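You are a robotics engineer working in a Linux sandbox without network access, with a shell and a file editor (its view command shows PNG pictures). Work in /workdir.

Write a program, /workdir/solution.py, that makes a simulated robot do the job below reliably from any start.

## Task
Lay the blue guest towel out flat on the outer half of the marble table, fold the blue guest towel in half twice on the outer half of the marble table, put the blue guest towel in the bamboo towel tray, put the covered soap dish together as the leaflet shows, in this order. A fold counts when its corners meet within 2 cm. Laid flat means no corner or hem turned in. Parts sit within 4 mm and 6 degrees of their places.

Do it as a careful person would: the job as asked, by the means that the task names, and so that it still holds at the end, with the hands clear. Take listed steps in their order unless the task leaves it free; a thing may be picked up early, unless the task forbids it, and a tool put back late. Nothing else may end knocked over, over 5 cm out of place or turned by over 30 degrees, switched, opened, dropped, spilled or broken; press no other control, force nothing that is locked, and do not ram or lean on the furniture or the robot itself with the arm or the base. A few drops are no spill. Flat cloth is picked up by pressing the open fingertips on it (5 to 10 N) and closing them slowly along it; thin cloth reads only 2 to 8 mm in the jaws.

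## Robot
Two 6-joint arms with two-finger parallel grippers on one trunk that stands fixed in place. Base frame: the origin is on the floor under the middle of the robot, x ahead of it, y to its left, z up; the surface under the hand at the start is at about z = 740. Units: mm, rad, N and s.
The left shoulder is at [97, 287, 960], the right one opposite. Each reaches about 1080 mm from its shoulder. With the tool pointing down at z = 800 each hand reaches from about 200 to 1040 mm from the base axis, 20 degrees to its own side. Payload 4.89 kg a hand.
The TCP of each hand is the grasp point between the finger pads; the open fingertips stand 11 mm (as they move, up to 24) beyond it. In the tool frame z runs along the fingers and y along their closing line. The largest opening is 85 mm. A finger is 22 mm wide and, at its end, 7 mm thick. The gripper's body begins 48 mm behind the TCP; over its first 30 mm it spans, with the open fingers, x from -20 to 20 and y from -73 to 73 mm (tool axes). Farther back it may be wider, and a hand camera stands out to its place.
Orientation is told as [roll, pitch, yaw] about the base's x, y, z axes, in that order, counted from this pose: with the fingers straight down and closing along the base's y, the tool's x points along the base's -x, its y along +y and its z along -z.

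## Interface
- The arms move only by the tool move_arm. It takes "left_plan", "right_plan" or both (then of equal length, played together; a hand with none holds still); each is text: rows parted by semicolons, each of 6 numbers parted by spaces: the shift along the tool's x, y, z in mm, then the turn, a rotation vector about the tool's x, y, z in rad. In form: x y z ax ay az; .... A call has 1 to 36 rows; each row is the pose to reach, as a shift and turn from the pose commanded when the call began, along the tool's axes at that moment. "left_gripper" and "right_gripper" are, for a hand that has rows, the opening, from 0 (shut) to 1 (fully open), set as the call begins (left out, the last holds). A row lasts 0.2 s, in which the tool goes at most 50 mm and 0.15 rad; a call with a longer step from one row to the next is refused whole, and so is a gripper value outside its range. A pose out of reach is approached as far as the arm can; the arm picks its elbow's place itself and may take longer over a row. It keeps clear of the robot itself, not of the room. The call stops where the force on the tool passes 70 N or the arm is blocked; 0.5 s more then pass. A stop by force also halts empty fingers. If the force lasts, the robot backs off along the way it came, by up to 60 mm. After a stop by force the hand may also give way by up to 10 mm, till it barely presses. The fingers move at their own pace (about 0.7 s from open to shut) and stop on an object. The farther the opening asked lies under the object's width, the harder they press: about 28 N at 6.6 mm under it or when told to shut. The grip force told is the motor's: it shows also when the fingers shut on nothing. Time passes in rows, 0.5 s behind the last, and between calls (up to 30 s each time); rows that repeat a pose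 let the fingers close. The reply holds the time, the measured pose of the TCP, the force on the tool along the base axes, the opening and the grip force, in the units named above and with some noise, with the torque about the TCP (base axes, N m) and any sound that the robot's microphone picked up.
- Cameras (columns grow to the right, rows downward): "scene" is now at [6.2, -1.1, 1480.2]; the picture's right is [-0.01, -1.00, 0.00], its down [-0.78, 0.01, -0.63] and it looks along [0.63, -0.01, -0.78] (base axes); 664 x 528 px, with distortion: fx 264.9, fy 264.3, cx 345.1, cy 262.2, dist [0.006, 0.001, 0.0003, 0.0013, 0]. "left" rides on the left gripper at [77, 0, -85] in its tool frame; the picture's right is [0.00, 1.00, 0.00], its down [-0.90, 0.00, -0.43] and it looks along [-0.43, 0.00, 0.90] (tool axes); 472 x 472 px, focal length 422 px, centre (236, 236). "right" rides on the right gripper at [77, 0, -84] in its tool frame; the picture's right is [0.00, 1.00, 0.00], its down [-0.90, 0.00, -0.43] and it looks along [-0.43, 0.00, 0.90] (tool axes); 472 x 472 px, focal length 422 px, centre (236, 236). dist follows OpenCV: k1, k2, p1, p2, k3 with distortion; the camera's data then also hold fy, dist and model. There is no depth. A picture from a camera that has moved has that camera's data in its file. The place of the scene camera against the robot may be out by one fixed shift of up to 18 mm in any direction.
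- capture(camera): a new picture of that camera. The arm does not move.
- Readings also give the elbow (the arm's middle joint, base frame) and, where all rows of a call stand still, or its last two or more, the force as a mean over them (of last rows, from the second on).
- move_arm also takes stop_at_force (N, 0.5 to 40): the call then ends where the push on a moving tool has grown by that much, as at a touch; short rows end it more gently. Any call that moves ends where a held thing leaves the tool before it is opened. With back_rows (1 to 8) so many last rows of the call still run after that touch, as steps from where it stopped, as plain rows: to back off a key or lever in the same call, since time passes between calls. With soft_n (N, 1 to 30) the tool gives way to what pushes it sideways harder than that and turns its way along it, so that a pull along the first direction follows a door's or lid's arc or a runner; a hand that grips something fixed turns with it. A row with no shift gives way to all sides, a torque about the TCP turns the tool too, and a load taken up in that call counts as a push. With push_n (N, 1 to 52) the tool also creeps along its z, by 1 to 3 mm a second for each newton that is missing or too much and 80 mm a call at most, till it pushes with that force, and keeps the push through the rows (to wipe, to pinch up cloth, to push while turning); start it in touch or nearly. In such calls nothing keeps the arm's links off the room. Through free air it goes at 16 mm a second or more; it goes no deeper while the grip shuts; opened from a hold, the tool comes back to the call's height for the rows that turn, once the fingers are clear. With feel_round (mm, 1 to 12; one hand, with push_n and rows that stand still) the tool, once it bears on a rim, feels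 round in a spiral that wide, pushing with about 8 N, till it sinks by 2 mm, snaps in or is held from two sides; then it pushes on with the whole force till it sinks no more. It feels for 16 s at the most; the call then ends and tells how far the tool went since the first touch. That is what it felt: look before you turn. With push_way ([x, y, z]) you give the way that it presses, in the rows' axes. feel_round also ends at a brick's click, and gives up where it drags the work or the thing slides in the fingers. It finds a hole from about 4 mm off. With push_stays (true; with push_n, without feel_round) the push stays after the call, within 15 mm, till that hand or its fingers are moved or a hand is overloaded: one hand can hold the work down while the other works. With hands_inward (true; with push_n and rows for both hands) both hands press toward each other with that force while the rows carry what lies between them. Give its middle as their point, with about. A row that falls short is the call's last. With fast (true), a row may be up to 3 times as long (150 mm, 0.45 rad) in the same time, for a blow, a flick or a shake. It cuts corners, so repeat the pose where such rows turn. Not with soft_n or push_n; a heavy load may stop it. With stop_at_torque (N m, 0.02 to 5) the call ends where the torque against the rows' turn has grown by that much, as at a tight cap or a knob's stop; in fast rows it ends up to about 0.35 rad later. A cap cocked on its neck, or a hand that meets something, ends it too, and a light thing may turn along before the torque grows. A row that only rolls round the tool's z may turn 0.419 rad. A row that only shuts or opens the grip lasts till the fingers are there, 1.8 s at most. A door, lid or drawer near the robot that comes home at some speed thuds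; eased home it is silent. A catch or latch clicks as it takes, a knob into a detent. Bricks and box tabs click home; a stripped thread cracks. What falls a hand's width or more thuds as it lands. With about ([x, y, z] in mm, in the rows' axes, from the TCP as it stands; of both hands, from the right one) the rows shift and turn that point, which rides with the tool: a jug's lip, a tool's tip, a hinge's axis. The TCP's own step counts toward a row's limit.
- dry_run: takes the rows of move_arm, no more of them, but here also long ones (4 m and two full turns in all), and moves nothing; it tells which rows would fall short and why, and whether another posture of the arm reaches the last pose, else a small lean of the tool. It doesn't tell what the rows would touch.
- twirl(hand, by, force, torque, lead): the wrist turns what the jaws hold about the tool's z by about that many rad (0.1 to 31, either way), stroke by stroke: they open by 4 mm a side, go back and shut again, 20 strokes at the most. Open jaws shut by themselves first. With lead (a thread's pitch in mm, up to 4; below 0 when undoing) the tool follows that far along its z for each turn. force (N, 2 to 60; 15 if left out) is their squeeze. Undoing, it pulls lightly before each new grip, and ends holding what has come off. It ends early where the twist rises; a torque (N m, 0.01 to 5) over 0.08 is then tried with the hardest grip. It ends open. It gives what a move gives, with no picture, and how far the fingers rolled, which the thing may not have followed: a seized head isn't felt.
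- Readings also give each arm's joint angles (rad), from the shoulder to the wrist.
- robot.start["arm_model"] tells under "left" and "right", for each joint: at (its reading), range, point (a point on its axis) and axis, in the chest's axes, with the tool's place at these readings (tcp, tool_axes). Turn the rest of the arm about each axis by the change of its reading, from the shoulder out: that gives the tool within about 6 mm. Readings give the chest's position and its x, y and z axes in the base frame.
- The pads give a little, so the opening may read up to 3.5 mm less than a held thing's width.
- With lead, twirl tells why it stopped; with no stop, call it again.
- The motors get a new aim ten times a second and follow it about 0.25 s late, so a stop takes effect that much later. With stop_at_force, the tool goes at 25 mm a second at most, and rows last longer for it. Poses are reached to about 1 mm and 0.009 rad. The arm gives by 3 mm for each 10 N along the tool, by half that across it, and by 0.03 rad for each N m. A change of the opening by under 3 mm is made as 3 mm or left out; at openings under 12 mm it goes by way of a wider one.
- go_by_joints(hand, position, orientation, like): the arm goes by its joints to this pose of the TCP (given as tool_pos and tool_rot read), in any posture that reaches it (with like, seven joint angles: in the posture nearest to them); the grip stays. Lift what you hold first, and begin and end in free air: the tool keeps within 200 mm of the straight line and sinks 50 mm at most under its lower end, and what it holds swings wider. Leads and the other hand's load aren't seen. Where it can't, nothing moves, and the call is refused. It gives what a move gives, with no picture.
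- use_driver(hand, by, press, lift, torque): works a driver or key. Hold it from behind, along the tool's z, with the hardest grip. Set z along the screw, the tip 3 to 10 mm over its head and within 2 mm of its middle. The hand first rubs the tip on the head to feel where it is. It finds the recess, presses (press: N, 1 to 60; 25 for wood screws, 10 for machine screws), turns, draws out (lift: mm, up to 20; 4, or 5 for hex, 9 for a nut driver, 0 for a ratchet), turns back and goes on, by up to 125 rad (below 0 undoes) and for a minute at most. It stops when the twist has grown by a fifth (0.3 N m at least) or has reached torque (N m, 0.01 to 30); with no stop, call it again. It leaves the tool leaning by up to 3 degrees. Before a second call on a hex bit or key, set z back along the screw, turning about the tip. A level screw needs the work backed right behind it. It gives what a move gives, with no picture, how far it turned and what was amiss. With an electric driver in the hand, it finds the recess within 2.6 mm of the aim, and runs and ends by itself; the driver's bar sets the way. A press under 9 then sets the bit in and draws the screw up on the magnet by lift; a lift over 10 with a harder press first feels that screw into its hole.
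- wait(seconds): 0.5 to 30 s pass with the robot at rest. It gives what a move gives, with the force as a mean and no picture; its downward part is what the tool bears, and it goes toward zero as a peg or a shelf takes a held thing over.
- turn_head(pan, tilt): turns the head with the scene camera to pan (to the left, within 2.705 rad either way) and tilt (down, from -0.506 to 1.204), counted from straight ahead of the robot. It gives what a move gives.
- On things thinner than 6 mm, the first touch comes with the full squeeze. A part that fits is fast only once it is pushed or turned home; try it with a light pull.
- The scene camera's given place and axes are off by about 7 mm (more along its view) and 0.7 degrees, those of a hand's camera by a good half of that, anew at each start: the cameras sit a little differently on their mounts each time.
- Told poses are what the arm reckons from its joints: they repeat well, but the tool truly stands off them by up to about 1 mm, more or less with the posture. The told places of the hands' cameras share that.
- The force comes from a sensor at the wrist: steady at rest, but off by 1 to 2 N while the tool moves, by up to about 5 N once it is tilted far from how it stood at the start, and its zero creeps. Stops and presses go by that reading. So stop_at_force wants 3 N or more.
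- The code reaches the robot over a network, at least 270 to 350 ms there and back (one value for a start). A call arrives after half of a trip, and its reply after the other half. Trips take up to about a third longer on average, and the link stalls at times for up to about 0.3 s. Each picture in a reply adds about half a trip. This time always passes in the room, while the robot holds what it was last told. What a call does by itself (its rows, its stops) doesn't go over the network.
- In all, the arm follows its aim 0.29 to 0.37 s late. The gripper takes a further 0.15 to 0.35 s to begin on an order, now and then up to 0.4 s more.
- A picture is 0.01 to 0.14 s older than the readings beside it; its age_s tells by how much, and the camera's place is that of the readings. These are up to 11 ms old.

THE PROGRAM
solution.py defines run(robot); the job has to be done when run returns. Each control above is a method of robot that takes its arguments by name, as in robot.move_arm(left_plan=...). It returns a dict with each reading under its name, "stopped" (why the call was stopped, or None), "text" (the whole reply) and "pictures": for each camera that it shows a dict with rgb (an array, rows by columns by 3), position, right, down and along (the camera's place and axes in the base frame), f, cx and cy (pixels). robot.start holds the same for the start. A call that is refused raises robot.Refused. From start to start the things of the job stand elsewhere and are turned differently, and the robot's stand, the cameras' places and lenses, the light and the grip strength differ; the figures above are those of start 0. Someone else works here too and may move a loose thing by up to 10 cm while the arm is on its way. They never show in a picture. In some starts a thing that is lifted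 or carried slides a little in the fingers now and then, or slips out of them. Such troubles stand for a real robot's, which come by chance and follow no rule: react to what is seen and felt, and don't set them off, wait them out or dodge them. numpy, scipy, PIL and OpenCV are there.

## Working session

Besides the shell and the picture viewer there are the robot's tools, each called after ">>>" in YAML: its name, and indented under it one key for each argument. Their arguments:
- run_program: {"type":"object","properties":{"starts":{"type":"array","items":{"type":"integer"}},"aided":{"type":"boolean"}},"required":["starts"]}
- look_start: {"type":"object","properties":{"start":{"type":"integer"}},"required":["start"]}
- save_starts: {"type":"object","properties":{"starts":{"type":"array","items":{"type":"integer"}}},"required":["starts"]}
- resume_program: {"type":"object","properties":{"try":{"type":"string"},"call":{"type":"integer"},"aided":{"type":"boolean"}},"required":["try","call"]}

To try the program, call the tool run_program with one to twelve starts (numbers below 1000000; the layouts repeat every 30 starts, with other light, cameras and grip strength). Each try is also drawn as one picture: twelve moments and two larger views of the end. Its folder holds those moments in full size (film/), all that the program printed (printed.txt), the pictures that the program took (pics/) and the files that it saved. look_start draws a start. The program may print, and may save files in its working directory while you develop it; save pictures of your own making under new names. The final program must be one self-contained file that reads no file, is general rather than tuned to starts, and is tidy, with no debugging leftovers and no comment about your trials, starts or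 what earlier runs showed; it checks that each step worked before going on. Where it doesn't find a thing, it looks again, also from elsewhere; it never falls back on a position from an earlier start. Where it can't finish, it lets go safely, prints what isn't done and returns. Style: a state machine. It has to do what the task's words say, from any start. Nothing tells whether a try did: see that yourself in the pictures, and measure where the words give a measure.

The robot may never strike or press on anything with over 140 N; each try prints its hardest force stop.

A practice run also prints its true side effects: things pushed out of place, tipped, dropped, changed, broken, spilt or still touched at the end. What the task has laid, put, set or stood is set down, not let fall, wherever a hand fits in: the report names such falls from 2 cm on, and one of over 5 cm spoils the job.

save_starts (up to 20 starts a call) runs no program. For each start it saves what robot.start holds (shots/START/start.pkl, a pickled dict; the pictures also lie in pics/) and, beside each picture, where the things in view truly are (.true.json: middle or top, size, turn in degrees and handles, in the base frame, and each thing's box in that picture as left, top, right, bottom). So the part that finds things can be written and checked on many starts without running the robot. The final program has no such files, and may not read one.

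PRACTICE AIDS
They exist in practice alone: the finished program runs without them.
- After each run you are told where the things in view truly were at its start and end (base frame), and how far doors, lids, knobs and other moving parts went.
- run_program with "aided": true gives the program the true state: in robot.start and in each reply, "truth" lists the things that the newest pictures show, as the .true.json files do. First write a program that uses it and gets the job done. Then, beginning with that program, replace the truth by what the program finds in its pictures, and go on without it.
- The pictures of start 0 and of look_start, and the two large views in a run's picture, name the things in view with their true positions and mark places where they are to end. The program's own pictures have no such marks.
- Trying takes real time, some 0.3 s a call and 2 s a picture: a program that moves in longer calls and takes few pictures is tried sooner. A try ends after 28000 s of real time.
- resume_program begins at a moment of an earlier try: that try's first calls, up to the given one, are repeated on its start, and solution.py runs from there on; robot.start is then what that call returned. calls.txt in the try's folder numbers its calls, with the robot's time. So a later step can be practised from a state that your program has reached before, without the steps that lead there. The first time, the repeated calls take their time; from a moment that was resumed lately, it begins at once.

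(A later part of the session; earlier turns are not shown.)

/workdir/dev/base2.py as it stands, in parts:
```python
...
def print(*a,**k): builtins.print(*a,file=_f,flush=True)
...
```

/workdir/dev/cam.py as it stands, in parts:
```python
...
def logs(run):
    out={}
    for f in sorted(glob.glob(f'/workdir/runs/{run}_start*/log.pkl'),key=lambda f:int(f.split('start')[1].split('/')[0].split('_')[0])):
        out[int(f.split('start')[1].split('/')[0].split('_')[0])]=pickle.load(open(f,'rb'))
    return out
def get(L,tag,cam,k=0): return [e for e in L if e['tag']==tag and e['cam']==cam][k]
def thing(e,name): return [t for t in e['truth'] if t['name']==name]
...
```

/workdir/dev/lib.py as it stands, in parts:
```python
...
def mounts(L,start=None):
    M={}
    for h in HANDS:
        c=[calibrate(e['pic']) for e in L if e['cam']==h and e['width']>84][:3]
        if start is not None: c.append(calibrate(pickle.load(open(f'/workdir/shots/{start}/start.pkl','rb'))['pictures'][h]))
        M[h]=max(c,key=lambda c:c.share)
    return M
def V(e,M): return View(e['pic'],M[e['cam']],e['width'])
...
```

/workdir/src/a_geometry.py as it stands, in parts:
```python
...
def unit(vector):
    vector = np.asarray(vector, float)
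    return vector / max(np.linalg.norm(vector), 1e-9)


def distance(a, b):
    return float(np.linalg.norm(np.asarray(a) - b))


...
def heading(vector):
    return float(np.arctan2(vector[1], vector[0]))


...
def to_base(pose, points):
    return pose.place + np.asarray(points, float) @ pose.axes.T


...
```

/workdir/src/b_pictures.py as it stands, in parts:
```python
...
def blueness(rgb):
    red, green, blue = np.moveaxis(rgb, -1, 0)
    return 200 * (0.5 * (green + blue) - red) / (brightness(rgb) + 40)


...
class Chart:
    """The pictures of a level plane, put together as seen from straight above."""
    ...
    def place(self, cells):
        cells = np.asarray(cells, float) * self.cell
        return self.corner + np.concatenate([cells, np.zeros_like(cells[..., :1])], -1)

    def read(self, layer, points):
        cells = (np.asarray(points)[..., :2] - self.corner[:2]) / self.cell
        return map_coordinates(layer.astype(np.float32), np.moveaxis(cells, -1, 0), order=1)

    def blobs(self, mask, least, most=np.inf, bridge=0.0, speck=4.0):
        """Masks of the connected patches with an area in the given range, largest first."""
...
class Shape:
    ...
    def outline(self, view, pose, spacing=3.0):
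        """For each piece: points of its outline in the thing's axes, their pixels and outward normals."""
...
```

View /workdir/dev/a.png

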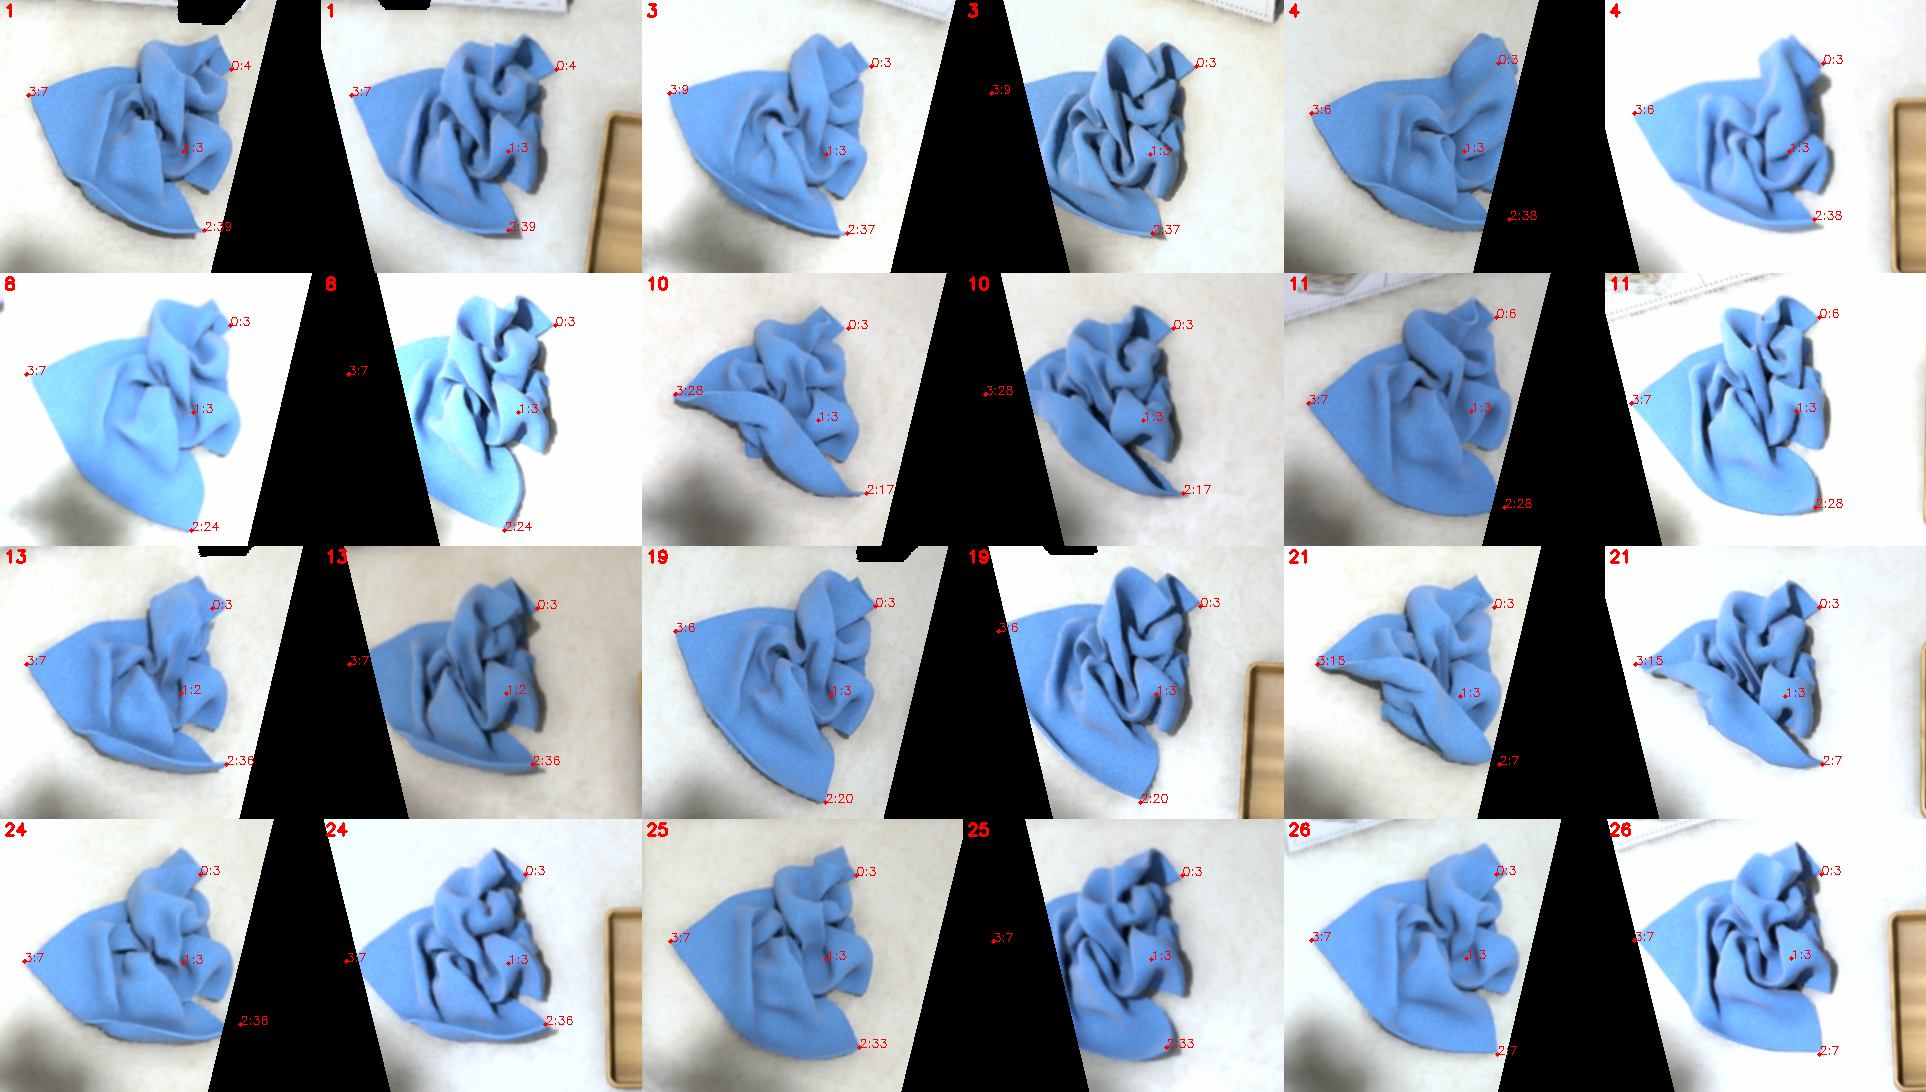

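```bash
cd /workdir; cat runs/0*/log.txt | grep -E '^ *[0-9.]+ ' | sed -E 's/.* g[0-9]+ ?//' | sed -E 's/[0-9.]+/N/g' | sort | uniq -c | sort -rn | head -12 | cut -c1-260
cat > src/d_towel.py <<'E'


# ---------------------------------------------------------------- the towel

TOWEL_LENGTH, TOWEL_WIDTH = 448.0, 298.0
LAYER = 6.5

Tip = namedtuple('Tip', 'place inward crowding')


class Cloth:
    """The towel's outline in a chart."""

    def __init__(self, chart, mask):
        self.chart = chart
        contour = max(cv2.findContours(mask.astype(np.uint8), cv2.RETR_EXTERNAL, cv2.CHAIN_APPROX_NONE)[0], key=len)
        self.mask = cv2.drawContours(np.zeros(mask.shape, np.uint8), [contour], -1, 1, cv2.FILLED) > 0
        cells = contour[:, 0, ::-1]
        in_view = cv2.erode(chart.seen.astype(np.uint8), np.ones((7, 7)), borderValue=0)[tuple(cells.T)] > 0
        self.whole = bool(in_view.all())
        self.outline = chart.place(cells[in_view])
        self.middle = chart.points[self.mask].mean(0)
        self.area = self.mask.sum() * chart.cell ** 2
        self.box, self.length, self.width = chart.box(self.mask)

    def around(self, point, radius):
        """Share of the disc round a point that the cloth covers, and the way to that cloth's middle."""
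        offsets = np.mgrid[-radius:radius:25j, -radius:radius:25j, 0:1].reshape(3, -1).T
        offsets = offsets[np.linalg.norm(offsets, axis=1) <= radius]
        covered = self.chart.read(self.mask, point + offsets)
        return covered.mean(), unit(covered @ offsets)

    def tips(self):
        """The points that stick out of the outline, the freest first."""
        hull = cv2.convexHull(self.outline[:, :2].astype(np.float32), returnPoints=False)[:, 0]
        sharpness = [(self.around(point, 22)[0] + self.around(point, 45)[0], k) for k, point in
                     enumerate(self.outline[hull])]
        tips = []
        for score, k in sorted(sharpness):
            point = self.outline[hull[k]]
            if score < 0.8 and all(distance(point, tip.place) > 60 for tip in tips):
                crowding = np.mean([self.around(point, radius)[0] for radius in (45, 90)])
                tips.append(Tip(point, self.around(point, 45)[1], crowding))
        return sorted(tips, key=lambda tip: tip.crowding)

    def extent(self, direction, points=None):
        """How far the outline reaches in a direction."""
        return float(((self.outline if points is None else points) @ direction).max())

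    def corner(self, first, second, near):
        """Where the two straight edges next to a corner meet, and how much of its tip is missing.

        first and second are roughly the edges' outward normals; near is roughly the corner.
        """
        nearby = self.outline[np.linalg.norm((self.outline - near)[:, :2], axis=1) < 110]
        if len(nearby) < 20:
            return None, np.inf
        tip = nearby[np.argmax(nearby @ (first + second))]
        lines = []
        for normal, along in ((first, second), (second, first)):
            back, inset = (tip - nearby) @ along, (tip - nearby) @ normal
            edge = (back > 12) & (back < 70) & (inset < back)
            if edge.sum() < 8:
                return None, np.inf
            lines.append(np.polyfit(back[edge], inset[edge], 1))
        (slope_a, inset_a), (slope_b, inset_b) = lines
        insets = np.linalg.solve([[1, -slope_a], [-slope_b, 1]], [inset_a, inset_b])
        point = tip - insets[0] * first - insets[1] * second
        return point, distance(point, tip) + 30 * abs(slope_a + slope_b)

    def corners(self):
        """The four corners in turn, the first two on one short side, and the worst flaw among them."""
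        along, across = self.box.axes[:, 0], self.box.axes[:, 1]
        found = [self.corner(a * along, b * across, to_base(self.box, (a * self.length / 2, b * self.width / 2, 0)))
                 for a, b in ((1, 1), (1, -1), (-1, -1), (-1, 1))]
        return [point for point, _ in found], max(flaw for _, flaw in found)

    def lies_flat(self):
        corners, flaw = self.corners()
        if not self.whole or flaw > 14:
            return False
        sides = np.linalg.norm(corners - np.roll(corners, -1, 0), axis=1)
        return bool((sides > np.tile([TOWEL_WIDTH - 14, TOWEL_LENGTH - 18], 2)).all()
                    and self.area > 0.95 * TOWEL_LENGTH * TOWEL_WIDTH)


def find_cloth(views, middle, z, size=(560, 760), cell=1.5):
    chart = Chart(views, middle, size, z, cell)
    blue = blueness(chart.rgb)
    patches = chart.blobs(blue > 45, 4000, speck=3)
    if not patches:
        return None
    return Cloth(chart, chart.blobs(blue > 0.45 * np.median(blue[patches[0]]), 4000, speck=3)[0])


def find_tips(views, middle):
    """Tips of the towel's outline; those that two cameras show are placed where their rays meet."""
    sightings = []
    for view in views:
        cloth = find_cloth([view], middle, TABLE_Z + LAYER)
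        sightings += [(tip, view) for tip in (cloth.tips() if cloth else [])]
    tips = []
    for tip, view in sorted(sightings, key=lambda entry: distance(entry[0].place, entry[1].camera.place)):
        if any(distance(tip.place[:2], known.place[:2]) < 55 for known in tips):
            continue
        ray = view.camera.place - tip.place
        for twin, other in sightings:
            if other is not view and distance(twin.place, tip.place) < 55:
                rays = np.c_[ray, twin.place - other.camera.place]
                shares = np.linalg.lstsq(rays, twin.place - tip.place, rcond=None)[0]
                if distance(rays @ shares, twin.place - tip.place) < 10:
                    rise = np.clip(shares[0] * ray[2], 0, 40)
                    tip = Tip(tip.place + ray * rise / ray[2], tip.inward, (tip.crowding + twin.crowding) / 2)
                break
        tips.append(tip)
    return sorted(tips, key=lambda tip: tip.crowding)
E
cat > dev/t9.py <<'E'
from lib import *
D=logs('007')
for s in D:
    M=mounts(D[s],s); e=get(D[s],'over','left'); C=np.array(thing(e,'blue guest towel')[0]['own_corners'])
    t0=time.process_time(); T=find_tips([V(get(D[s],'over',h),M) for h in HANDS],C.mean(0)); o='%2d %.1fs'%(s,time.process_time()-t0)
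    for t in T[:4]:
        k=np.argmin(np.linalg.norm((C-t.place)[:,:2],axis=1)); o+=' | %d %s c%.2f h%d'%(k,np.round(t.place-C[k]).astype(int),t.crowding,np.degrees(heading(t.inward)))
    print(o)
for run in ('009','010'):
  D=logs(run)
  for s in D:
    M=mounts(D[s],s); print(run,s,sorted({e['tag'] for e in D[s]})if s==0 else '')
    E=[e for e in D[s] if e['tag'].startswith('flat') and e['cam']!='scene']
    for a,b in zip(E[::2],E[1::2]):
        t=thing(b,'blue guest towel')[0]; C=np.array(t['own_corners'])
        c=find_cloth([V(a,M),V(b,M)],C.mean(0),746); K,fl=c.corners()
        sd=lambda K:np.round(np.linalg.norm(K-np.roll(K,-1,0),axis=1)).astype(int)
        print('   open',t['lies_open'],sd(C),'| whole',c.whole,'area %.3f flaw %.1f'%(c.area/448/298,fl),sd(np.array(K)) if fl<99 else '',c.lies_flat())
E
cd dev; python3 t9.py
```

```text
    461 
      6    N hover left [N, N, N] F [N, N, N] w N gf N stop None
      4    N over left [N, N, N] F [N, N, N] w N gf N stop None
      4    N over left [N, N, N] F [N, N, -N] w N gf N stop None
      3   N top right [N, N, N] F [N, N, -N] w N gf N stop None
      3   N top left [N, N, N] F [N, N, -N] w N gf N stop None
      3    N over right [N, -N, N] F [-N, -N, N] w N gf N stop None
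      3    N hover right [N, N, N] F [N, N, N] w N gf N stop None
      2   N top right [N, N, N] F [N, -N, N] w N gf N stop None
      2   N top right [N, N, N] F [-N, N, N] w N gf N stop None
      2   N top left [N, N, N] F [-N, N, -N] w N gf N stop None
      2    N top left [N, N, N] F [N, N, N] w N gf N stop None
 1 0.1s | 2 [  4  -4 -12] c0.25 h53 | 3 [-3 -3  2] c0.27 h-110 | 0 [-2  2  2] c0.31 h88 | 1 [-44 -32   4] c0.37 h51
 3 0.1s | 2 [  1  -2 -12] c0.24 h45 | 3 [-1 -2 -2] c0.27 h-115 | 0 [-3  2  4] c0.30 h95 | 0 [20 83 35] c0.31 h-169
 4 0.1s | 3 [-4 -1  3] c0.27 h-104 | 2 [  0   6 -32] c0.28 h63 | 0 [23 34 19] c0.28 h169
 8 0.1s | 3 [-2 -6  0] c0.27 h-108 | 2 [ 2 -2  1] c0.27 h23 | 0 [1 3 4] c0.29 h97 | 3 [ 34 -63   0] c0.29 h-125
10 0.1s | 2 [  1   4 -10] c0.16 h71 | 3 [  3   0 -22] c0.18 h-77 | 0 [0 2 4] c0.28 h104 | 0 [  6 108   5] c0.37 h-153
11 0.1s | 3 [ 0 -2  1] c0.27 h-98 | 0 [1 4 0] c0.29 h104 | 2 [  4   3 -22] c0.30 h53 | 0 [ -1 109  21] c0.33 h-142
13 0.1s | 2 [-1 -1 -6] c0.20 h64 | 3 [ 1 -2  0] c0.27 h-103 | 0 [-11  -4  24] c0.29 h98 | 0 [27 74  4] c0.35 h-154
19 0.1s | 2 [ 5  1 -3] c0.26 h19 | 3 [ 0 -2  0] c0.28 h-114 | 0 [4 2 4] c0.31 h95 | 0 [23 76 41] c0.32 h-167
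21 0.1s | 3 [ 4 -1 -4] c0.18 h-75 | 2 [2 0 0] c0.22 h73 | 0 [ 1 -1  4] c0.28 h99 | 0 [ 14 104   9] c0.37 h-156
24 0.1s | 2 [  0   3 -30] c0.25 h70 | 3 [-1 -4  0] c0.28 h-93 | 0 [-2 -1  4] c0.31 h105
25 0.1s | 3 [-1 -2  0] c0.27 h-97 | 2 [-2 -1 -5] c0.28 h53 | 0 [-1  3  4] c0.30 h97 | 3 [ 50 -71   0] c0.32 h-123
26 0.1s | 2 [ 6 -1  0] c0.26 h47 | 3 [ 3 -3  0] c0.29 h-97 | 0 [4 0 4] c0.30 h97 | 1 [-33 -51   4] c0.37 h69
009 0 ['Ashut', 'first', 'flat', 'hang']
   open 0.9 [255 394 291 338] | whole False area 0.843 flaw inf  False
009 4 
   open 0.72 [234 313 294 172] | whole False area 0.672 flaw inf  False
   open 0.33 [271  16 202  88] | whole False area 0.333 flaw inf  False
009 10 
   open 0.78 [211 315 289 261] | whole False area 0.734 flaw 24.9 [287 328 287 354] False
   open 0.81 [257 304 291 279] | whole False area 0.772 flaw inf  False
   open 0.75 [241 297 298 225] | whole False area 0.719 flaw inf  False
009 12 
   open 0.97 [261 422 295 428] | whole False area 0.919 flaw 20.9 [295 430 277 445] False
   open 1.0 [288 443 294 439] | whole False area 0.954 flaw 17.9 [294 440 303 446] False
009 14 
   open 0.8 [294 327 293 241] | whole False area 0.747 flaw 16.9 [299 321 296 377] False
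   open 0.31 [273 197  72 196] | whole False area 0.292 flaw inf  False
   open 0.54 [207 357  99 252] | whole False area 0.526 flaw inf  False
009 21 
   open 0.75 [225 284 295 296] | whole False area 0.722 flaw inf  False
   open 0.79 [255 296 293 309] | whole False area 0.756 flaw 26.4 [281 324 288 363] False
   open 0.81 [241 331 290 394] | whole False area 0.779 flaw 37.0 [291 398 259 327] False
010 0 ['Cend', 'Chang', 'Copen', 'Cshut', 'F1end', 'F1hang', 'F1open', 'F2end', 'F2hang', 'F2open', 'first', 'flat', 'fold1', 'fold2', 'hang', 'tray']
   open 1.0 [293 436 285 437] | whole False area 0.911 flaw inf  False
010 10 
   open 0.97 [297 430 274 445] | whole False area 0.887 flaw inf  False
   open 0.99 [284 439 282 435] | whole False area 0.897 flaw inf  False
010 11 
   open 1.0 [294 438 285 422] | whole False area 0.472 flaw inf  False
010 19 
   open 0.99 [295 435 285 436] | whole False area 0.898 flaw 13.2 [287 431 291 430] False
010 21 
   open 0.92 [295 378 281 348] | whole False area 0.544 flaw inf  False
010 25 
   open 0.99 [296 441 282 428] | whole False area 0.913 flaw inf  False
```

```bash
cd /workdir; cat runs/0*/log.txt runs/0*/printed.txt 2>/dev/null | grep -iE 'stop|short|left the|blocked|force' | grep -v 'stop None' | sed -E 's/.* g[0-9]+ ?//' | sed -E 's/-?[0-9.]+/N/g' | sort | uniq -c | sort -rn | head -12 | cut -c1-300; ls runs/010_start0; head -c 900 runs/010_start0/calls.txt; echo; sed -n 1,70p runs/010_start19/log.txt | cut -c1-220
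```

```text
     27 left_gripper_force: N
     27 left_ft_force: [N, N, N]
     13 right_gripper_force: N
     13 right_ft_force: [N, N, N]
     12 xN right hand would fall short: row N (row N: the arm would meet the other arm; short by N mm and N rad; another posture of the arm reaches the last pose)
     12 dict_keys(['stopped', 'text', 'every row is in reach', 'truth', 'pictures'])
      1 head pan, tilt: [N, N] [] dict_keys(['stopped', 'text', 't', 'left_tool_pos', 'left_tool_rot', 'left_ft_force', 'left_torque', 'left_width', 'left_gripper_force', 'left_joint angles', 'left_elbow', 'right_tool_pos', 'right_tool_rot', 'right_ft_force', 'right_torque', 'right_width', 'right_gr
      1   N turned right [N, N, N] F [N, N, N] w N gf N stop stopped in row N (right hand): the held thing left the tool; the commanded pose is now the measured one
      1   N turned left [N, N, N] F [N, N, N] w N gf N stop stopped in row N (right hand): the held thing left the tool; the commanded pose is now the measured one
      1   N touch right [N, N, N] F [N, N, N] w N gf N stop stopped in row N (right hand): the force on the tool changed by as much as was asked; the commanded pose now lies on the row's line, as far along as the tool got
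      1    N touch left [N, N, N] F [N, N, N] w N gf N stop stopped in row N (left hand): the force on the tool changed by as much as was asked; the commanded pose now lies on the row's line, as far along as the tool got
calls.txt
film
film.png
log.pkl
log.txt
pics
printed.txt
solution.py
1 3.5 s move_arm
2 5.3 s move_arm
3 7.0 s move_arm
4 8.8 s move_arm
5 10.2 s move_arm
6 13.6 s move_arm
7 13.9 s capture
8 14.4 s capture
9 20.0 s move_arm
10 21.6 s move_arm
11 25.4 s move_arm
12 29.9 s move_arm
13 31.6 s move_arm
14 34.8 s move_arm
15 35.2 s capture
16 41.4 s move_arm
17 43.2 s move_arm
18 44.8 s move_arm
19 48.0 s move_arm
20 48.4 s capture
21 48.8 s capture
22 52.0 s move_arm
23 53.6 s move_arm
24 59.9 s move_arm
25 63.9 s move_arm
26 64.2 s capture
27 68.8 s move_arm
28 69.1 s capture
29 72.0 s move_arm
30 72.4 s capture
31 72.8 s capture
32 74.6 s move_arm
33 77.7 s move_arm
34 78.0 s capture
35 78.5 s capture
36 81.0 s move_arm
37 82.8 s move_arm
38 84.5 s move_arm
39 88.5 s move_arm
40 92.3 s move_arm
41 92.6 s capture
42 93.1 s capture
43 98.7 s move_arm
44 99.0 s capture
45 101.8 s move_arm
46 102.1 s capture
47 103.9 s move_arm
48 105.9 s move_arm
49 106.2 s c
   towel  [[786, 23, 743], [675, 79, 743], [536, 94, 760], [753, 277, 746]] open 0.34 top 807.0
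variant 1
  3.3 rim r [ 584.5 -329.2  777.9] F[0.3 0.5 0.9] w30.4 g0 
  5.1 grip r [ 584.5 -329.1  777.9] F[ 1.  -0.2  0.8] w6.0 g25 
  7.8 slide r [ 584.1 -517.6  778.1] F[-0.7  2.1  1.1] w6.0 g24 
  9.5 open r [ 584.2 -517.7  778.1] F[0.2 1.  1. ] w29.9 g0 
 10.9  r [ 584.6 -517.9  857.5] F[-0.4  0.6  1.6] w29.9 g0 
 14.4  l [ 533.   241.9 1099.6] F[ 0.5 -0.4 -1.3] w85.1 g0 | r [ 532.7  -47.6 1100.5] F[-0.1 -0.1  0.7] w29.9 g0 
   towel first [[786, 23, 743], [675, 79, 743], [536, 94, 760], [753, 277, 746]] open 0.34 top 807.0
free [np.True_, np.False_, np.True_, np.True_]
 19.8 S down l [746.1 262.7 769.4] F[ 0.3  0.  -0.2] w52.4 g0 | r [551.2  99.1 769.8] F[-0.1  0.   1.2] w52.0 g0 
 21.5 push l [746.1 262.6 763.1] F[-1.4  0.1  6.5] w52.9 g2 | r [550.8  99.4 766. ] F[-0.4  0.2  2.3] w52.0 g0 
 23.2 push l [746.1 262.7 762.9] F[-1.3  0.1  6.5] w52.9 g1 | r [551.4  99.6 764.8] F[-0.4 -1.1  4.6] w52.4 g0 
 29.4 shut l [745.1 261.2 766.7] F[-1.5 -2.9  6. ] w3.7 g25 | r [552.  100.  767.8] F[2.6 2.2 7.2] w5.5 g5 
 33.0 lift l [ 652.2  155.7 1170.4] F[-0.1  0.  -1.3] w3.2 g24 | r [ 476.9   10.1 1171.3] F[0.9 0.1 0.1] w2.8 g25 
 34.9 stretch l [ 663.2  164.1 1170. ] F[-1.3 -1.8 -1.2] w3.2 g25 | r [ 466.1    0.6 1171.5] F[1.8 1.3 0.3] w2.8 g25 
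span 252.15806092852057
 38.9 start l [ 723.  -225.1 1196.7] F[-0.5 -0.1 -1.6] w3.2 g25 | r [ 481.  -235.  1202.3] F[0.1 0.2 0. ] w2.8 g25 
   towel hang [[812, -255, 796], [527, -240, 753], [480, -236, 1194], [730, -230, 1185]] open 0.11 top 1200.0
 46.4 lay l [736.2 251.3 773.7] F[-0.9 -0.1 -0.3] w3.2 g25 | r [481.7 248.1 773.3] F[0.9 0.2 2.8] w2.8 g24 
 48.5 open l [736.2 251.4 773.8] F[ 0.5 -0.3 -0.7] w44.9 g0 | r [481.7 248.9 772. ] F[0.1 0.5 0.9] w44.9 g0 
 50.2 off l [736.3 251.4 818.7] F[ 0.1 -0.9 -0.8] w44.9 g0 | r [481.8 248.7 817.4] F[-1.   0.1  1.1] w44.9 g0 
 53.7 over l [ 553.2  203.  1090.3] F[-0.4 -0.6 -0.2] w44.9 g0 | r [ 552.3  -98.8 1091.3] F[-0.8  0.4  0.8] w44.9 g0 
   towel flat [[800, -137, 743], [506, -154, 746], [470, 279, 749], [754, 297, 743]] open 0.99 top 755.0
 57.9 F1 down l [617.5 259.6 768.5] F[ 0.2 -0.7 -0.4] w55.9 g0 | r [ 649.6 -117.2  768.6] F[-0.2  0.6  1.6] w55.9 g0 
 59.5 push l [617.5 259.6 763. ] F[-0.4 -0.2  7.3] w56.4 g1 | r [ 649.3 -117.5  765. ] F[ 0.1 -0.1  1.3] w55.9 g0 
 61.2 push l [617.3 259.6 763. ] F[0.6 0.  6.7] w56.4 g1 | r [ 649.5 -117.5  764. ] F[-0.4 -0.5  6.6] w56.4 g2 
 64.7 shut l [617.2 259.1 767.3] F[-2.   0.2  8.3] w4.4 g25 | r [ 650.1 -116.8  767.9] F[ 2.2 -0.6  6.8] w4.4 g24 
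 69.0 lift l [413.8 241.8 901.9] F[-0.1  0.1 -0.4] w4.4 g24 | r [ 412.9 -138.2  901.6] F[ 0.  -0.4  0.3] w4.4 g25 
   towel F1hang [[427, -170, 747], [408, -162, 748], [396, 268, 750], [427, 266, 750]] open 0.13 top 894.0
 74.2 lay l [629.2 242.8 773.6] F[-1.2  0.2  3.5] w4.4 g25 | r [ 628.6 -138.6  774.2] F[ 0.1 -0.3  2. ] w4.4 g25 
   towel F1end [[496, -172, 743], [492, -165, 751], [499, 276, 755], [504, 273, 747]] open 0.5 top 768.0
 76.6 open l [629.3 242.7 772.3] F[-0.9  0.6  1.3] w36.3 g0 | r [ 628.8 -138.4  774. ] F[-0.3 -0.3  0.6] w36.3 g0 
   towel F1open [[496, -171, 743], [491, -165, 751], [497, 275, 755], [502, 272, 747]] open 0.5 top 782.0
 79.4 off l [644.8 242.2 815.1] F[-0.4 -0.7  0.3] w36.3 g0 | r [ 643.8 -138.7  815.8] F[-0.3 -0.4  0.4] w36.3 g0 
 82.4 over l [ 555.1  201.4 1086.2] F[-0.2 -0.2 -0.5] w36.3 g0 | r [ 552.7  -96.7 1087.2] F[0.2 0.3 0.4] w36.3 g0 
   towel fold1 [[496, -171, 743], [491, -165, 751], [497, 275, 755], [502, 272, 747]] open 0.5 top 782.0
fold1 err [ 5. -3. -8.] [ 5. -6. -8.]
 85.8  l [533.8 381.5 947.2] F[-0.8  0.3 -0.2] w36.3 g0 | r [567.3  52.7 896.6] F[-0.3  1.1  0.1] w36.3 g0 
 87.7 F2 down r [567.1  51.6 763.9] F[-0.2  0.   5.4] w70.8 g1 
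 89.3 push r [567.2  51.9 763.5] F[-1.  -0.4  6.4] w71.3 g2 
 93.5 shut r [567.6  51.7 772.1] F[ 0.6 -0.3  7.5] w9.7 g25 
 97.4 lift r [589.5 212.6 970.3] F[ 0.   0.4 -0.1] w9.7 g25 
   towel F2hang [[514, 212, 749], [506, 196, 764], [503, 261, 765], [511, 222, 754]] open 0.07 top 976.0
104.0 lay r [587.1 -98.3 779.4] F[0.3 0.  2.6] w9.7 g24 
   towel F2end [[510, 99, 743], [504, 75, 743], [497, 104, 760], [508, 103, 753]] open 0.25 top 785.0
106.4 open r [587.1 -98.  778.5] F[0.1 0.  0.1] w45.5 g0 
   towel F2open [[510, 99, 743], [504, 75, 743], [496, 104, 760], [507, 103, 753]] open 0.27 top 778.0
108.9 off r [ 587.  -119.8  818.2] F[-0.1  0.3  0.5] w45.5 g0 
111.0  r [533.3   1.8 977.4] F[ 0.1 -0.5  0. ] w45.5 g0 
   towel fold2 [[510, 99, 743], [504, 75, 743], [496, 104, 760], [507, 103, 753]] open 0.27 top 773.0
fold2 err [[6, 24, 0], [0, 0, 0], [-8, 29, 17], [3, 28, 10]]
fold at [ 571.4 -126. ]
114.0 C down r [ 570.6 -108.   768.6] F[ 0.1 -1.4  2.4] w70.4 g1 
115.9 push r [ 570.5 -108.2  766.1] F[-0.2 -0.6  5. ] w70.8 g1 
119.8 shut r [ 570.4 -108.7  775.5] F[ 0.  -0.5  8.3] w10.8 g25 
   towel Cshut [[509, 75, 743], [503, 51, 743], [495, 75, 761], [507, 79, 753]] open 0.25 top 788.0
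124.2 carry r [ 586.  -183.   967.6] F[0.1 0.4 0.1] w9.7 g23 
   towel Chang [[507, -195, 754], [511, -208, 759], [491, -155, 777], [512, -184, 757]] open 0.07 top 977.0
130.1 lay r [ 585.2 -458.4  788.8] F[-0.7  0.1  1.2] w9.2 g22 
   towel Cend [[501, -267, 752], [504, -281, 749], [492, -272, 769], [509, -261, 763]] open 0.26 top 798.0
132.5 open r [ 585.1 -458.4  788.8] F[-0.9  0.   0.7] w45.5 g0 
   towel Copen [[501, -267, 752], [504, -280, 749], [492, -272, 769], [508, -261, 763]] open 0.27 top 783.0
134.9 off r [ 586.1 -479.9  828.7] F[-0.6 -0.6  0.2] w45.3 g0 
137.1  r [ 536.4 -369.6  979.6] F[1.  0.4 0.8] w45.3 g0 
   towel tray [[501, -267, 752], [504, -280, 749], [492, -272, 769], [508, -261, 763]] open 0.28 top 782.0
tray err [[-3, 13, 3], [0, 0, 0], [-12, 8, 20], [4, 19, 14]]
140.3 rim r [ 585.8 -518.2  777.9] F[0.1 0.5 0.3] w30.4 g0 
142.2 grip r [ 585.8 -518.1  777.9] F[0.3 1.  0.1] w6.0 g24 
144.8 slide r [ 584.7 -329.1  777.7] F[-0.3 -3.   5. ] w6.0 g24 
```

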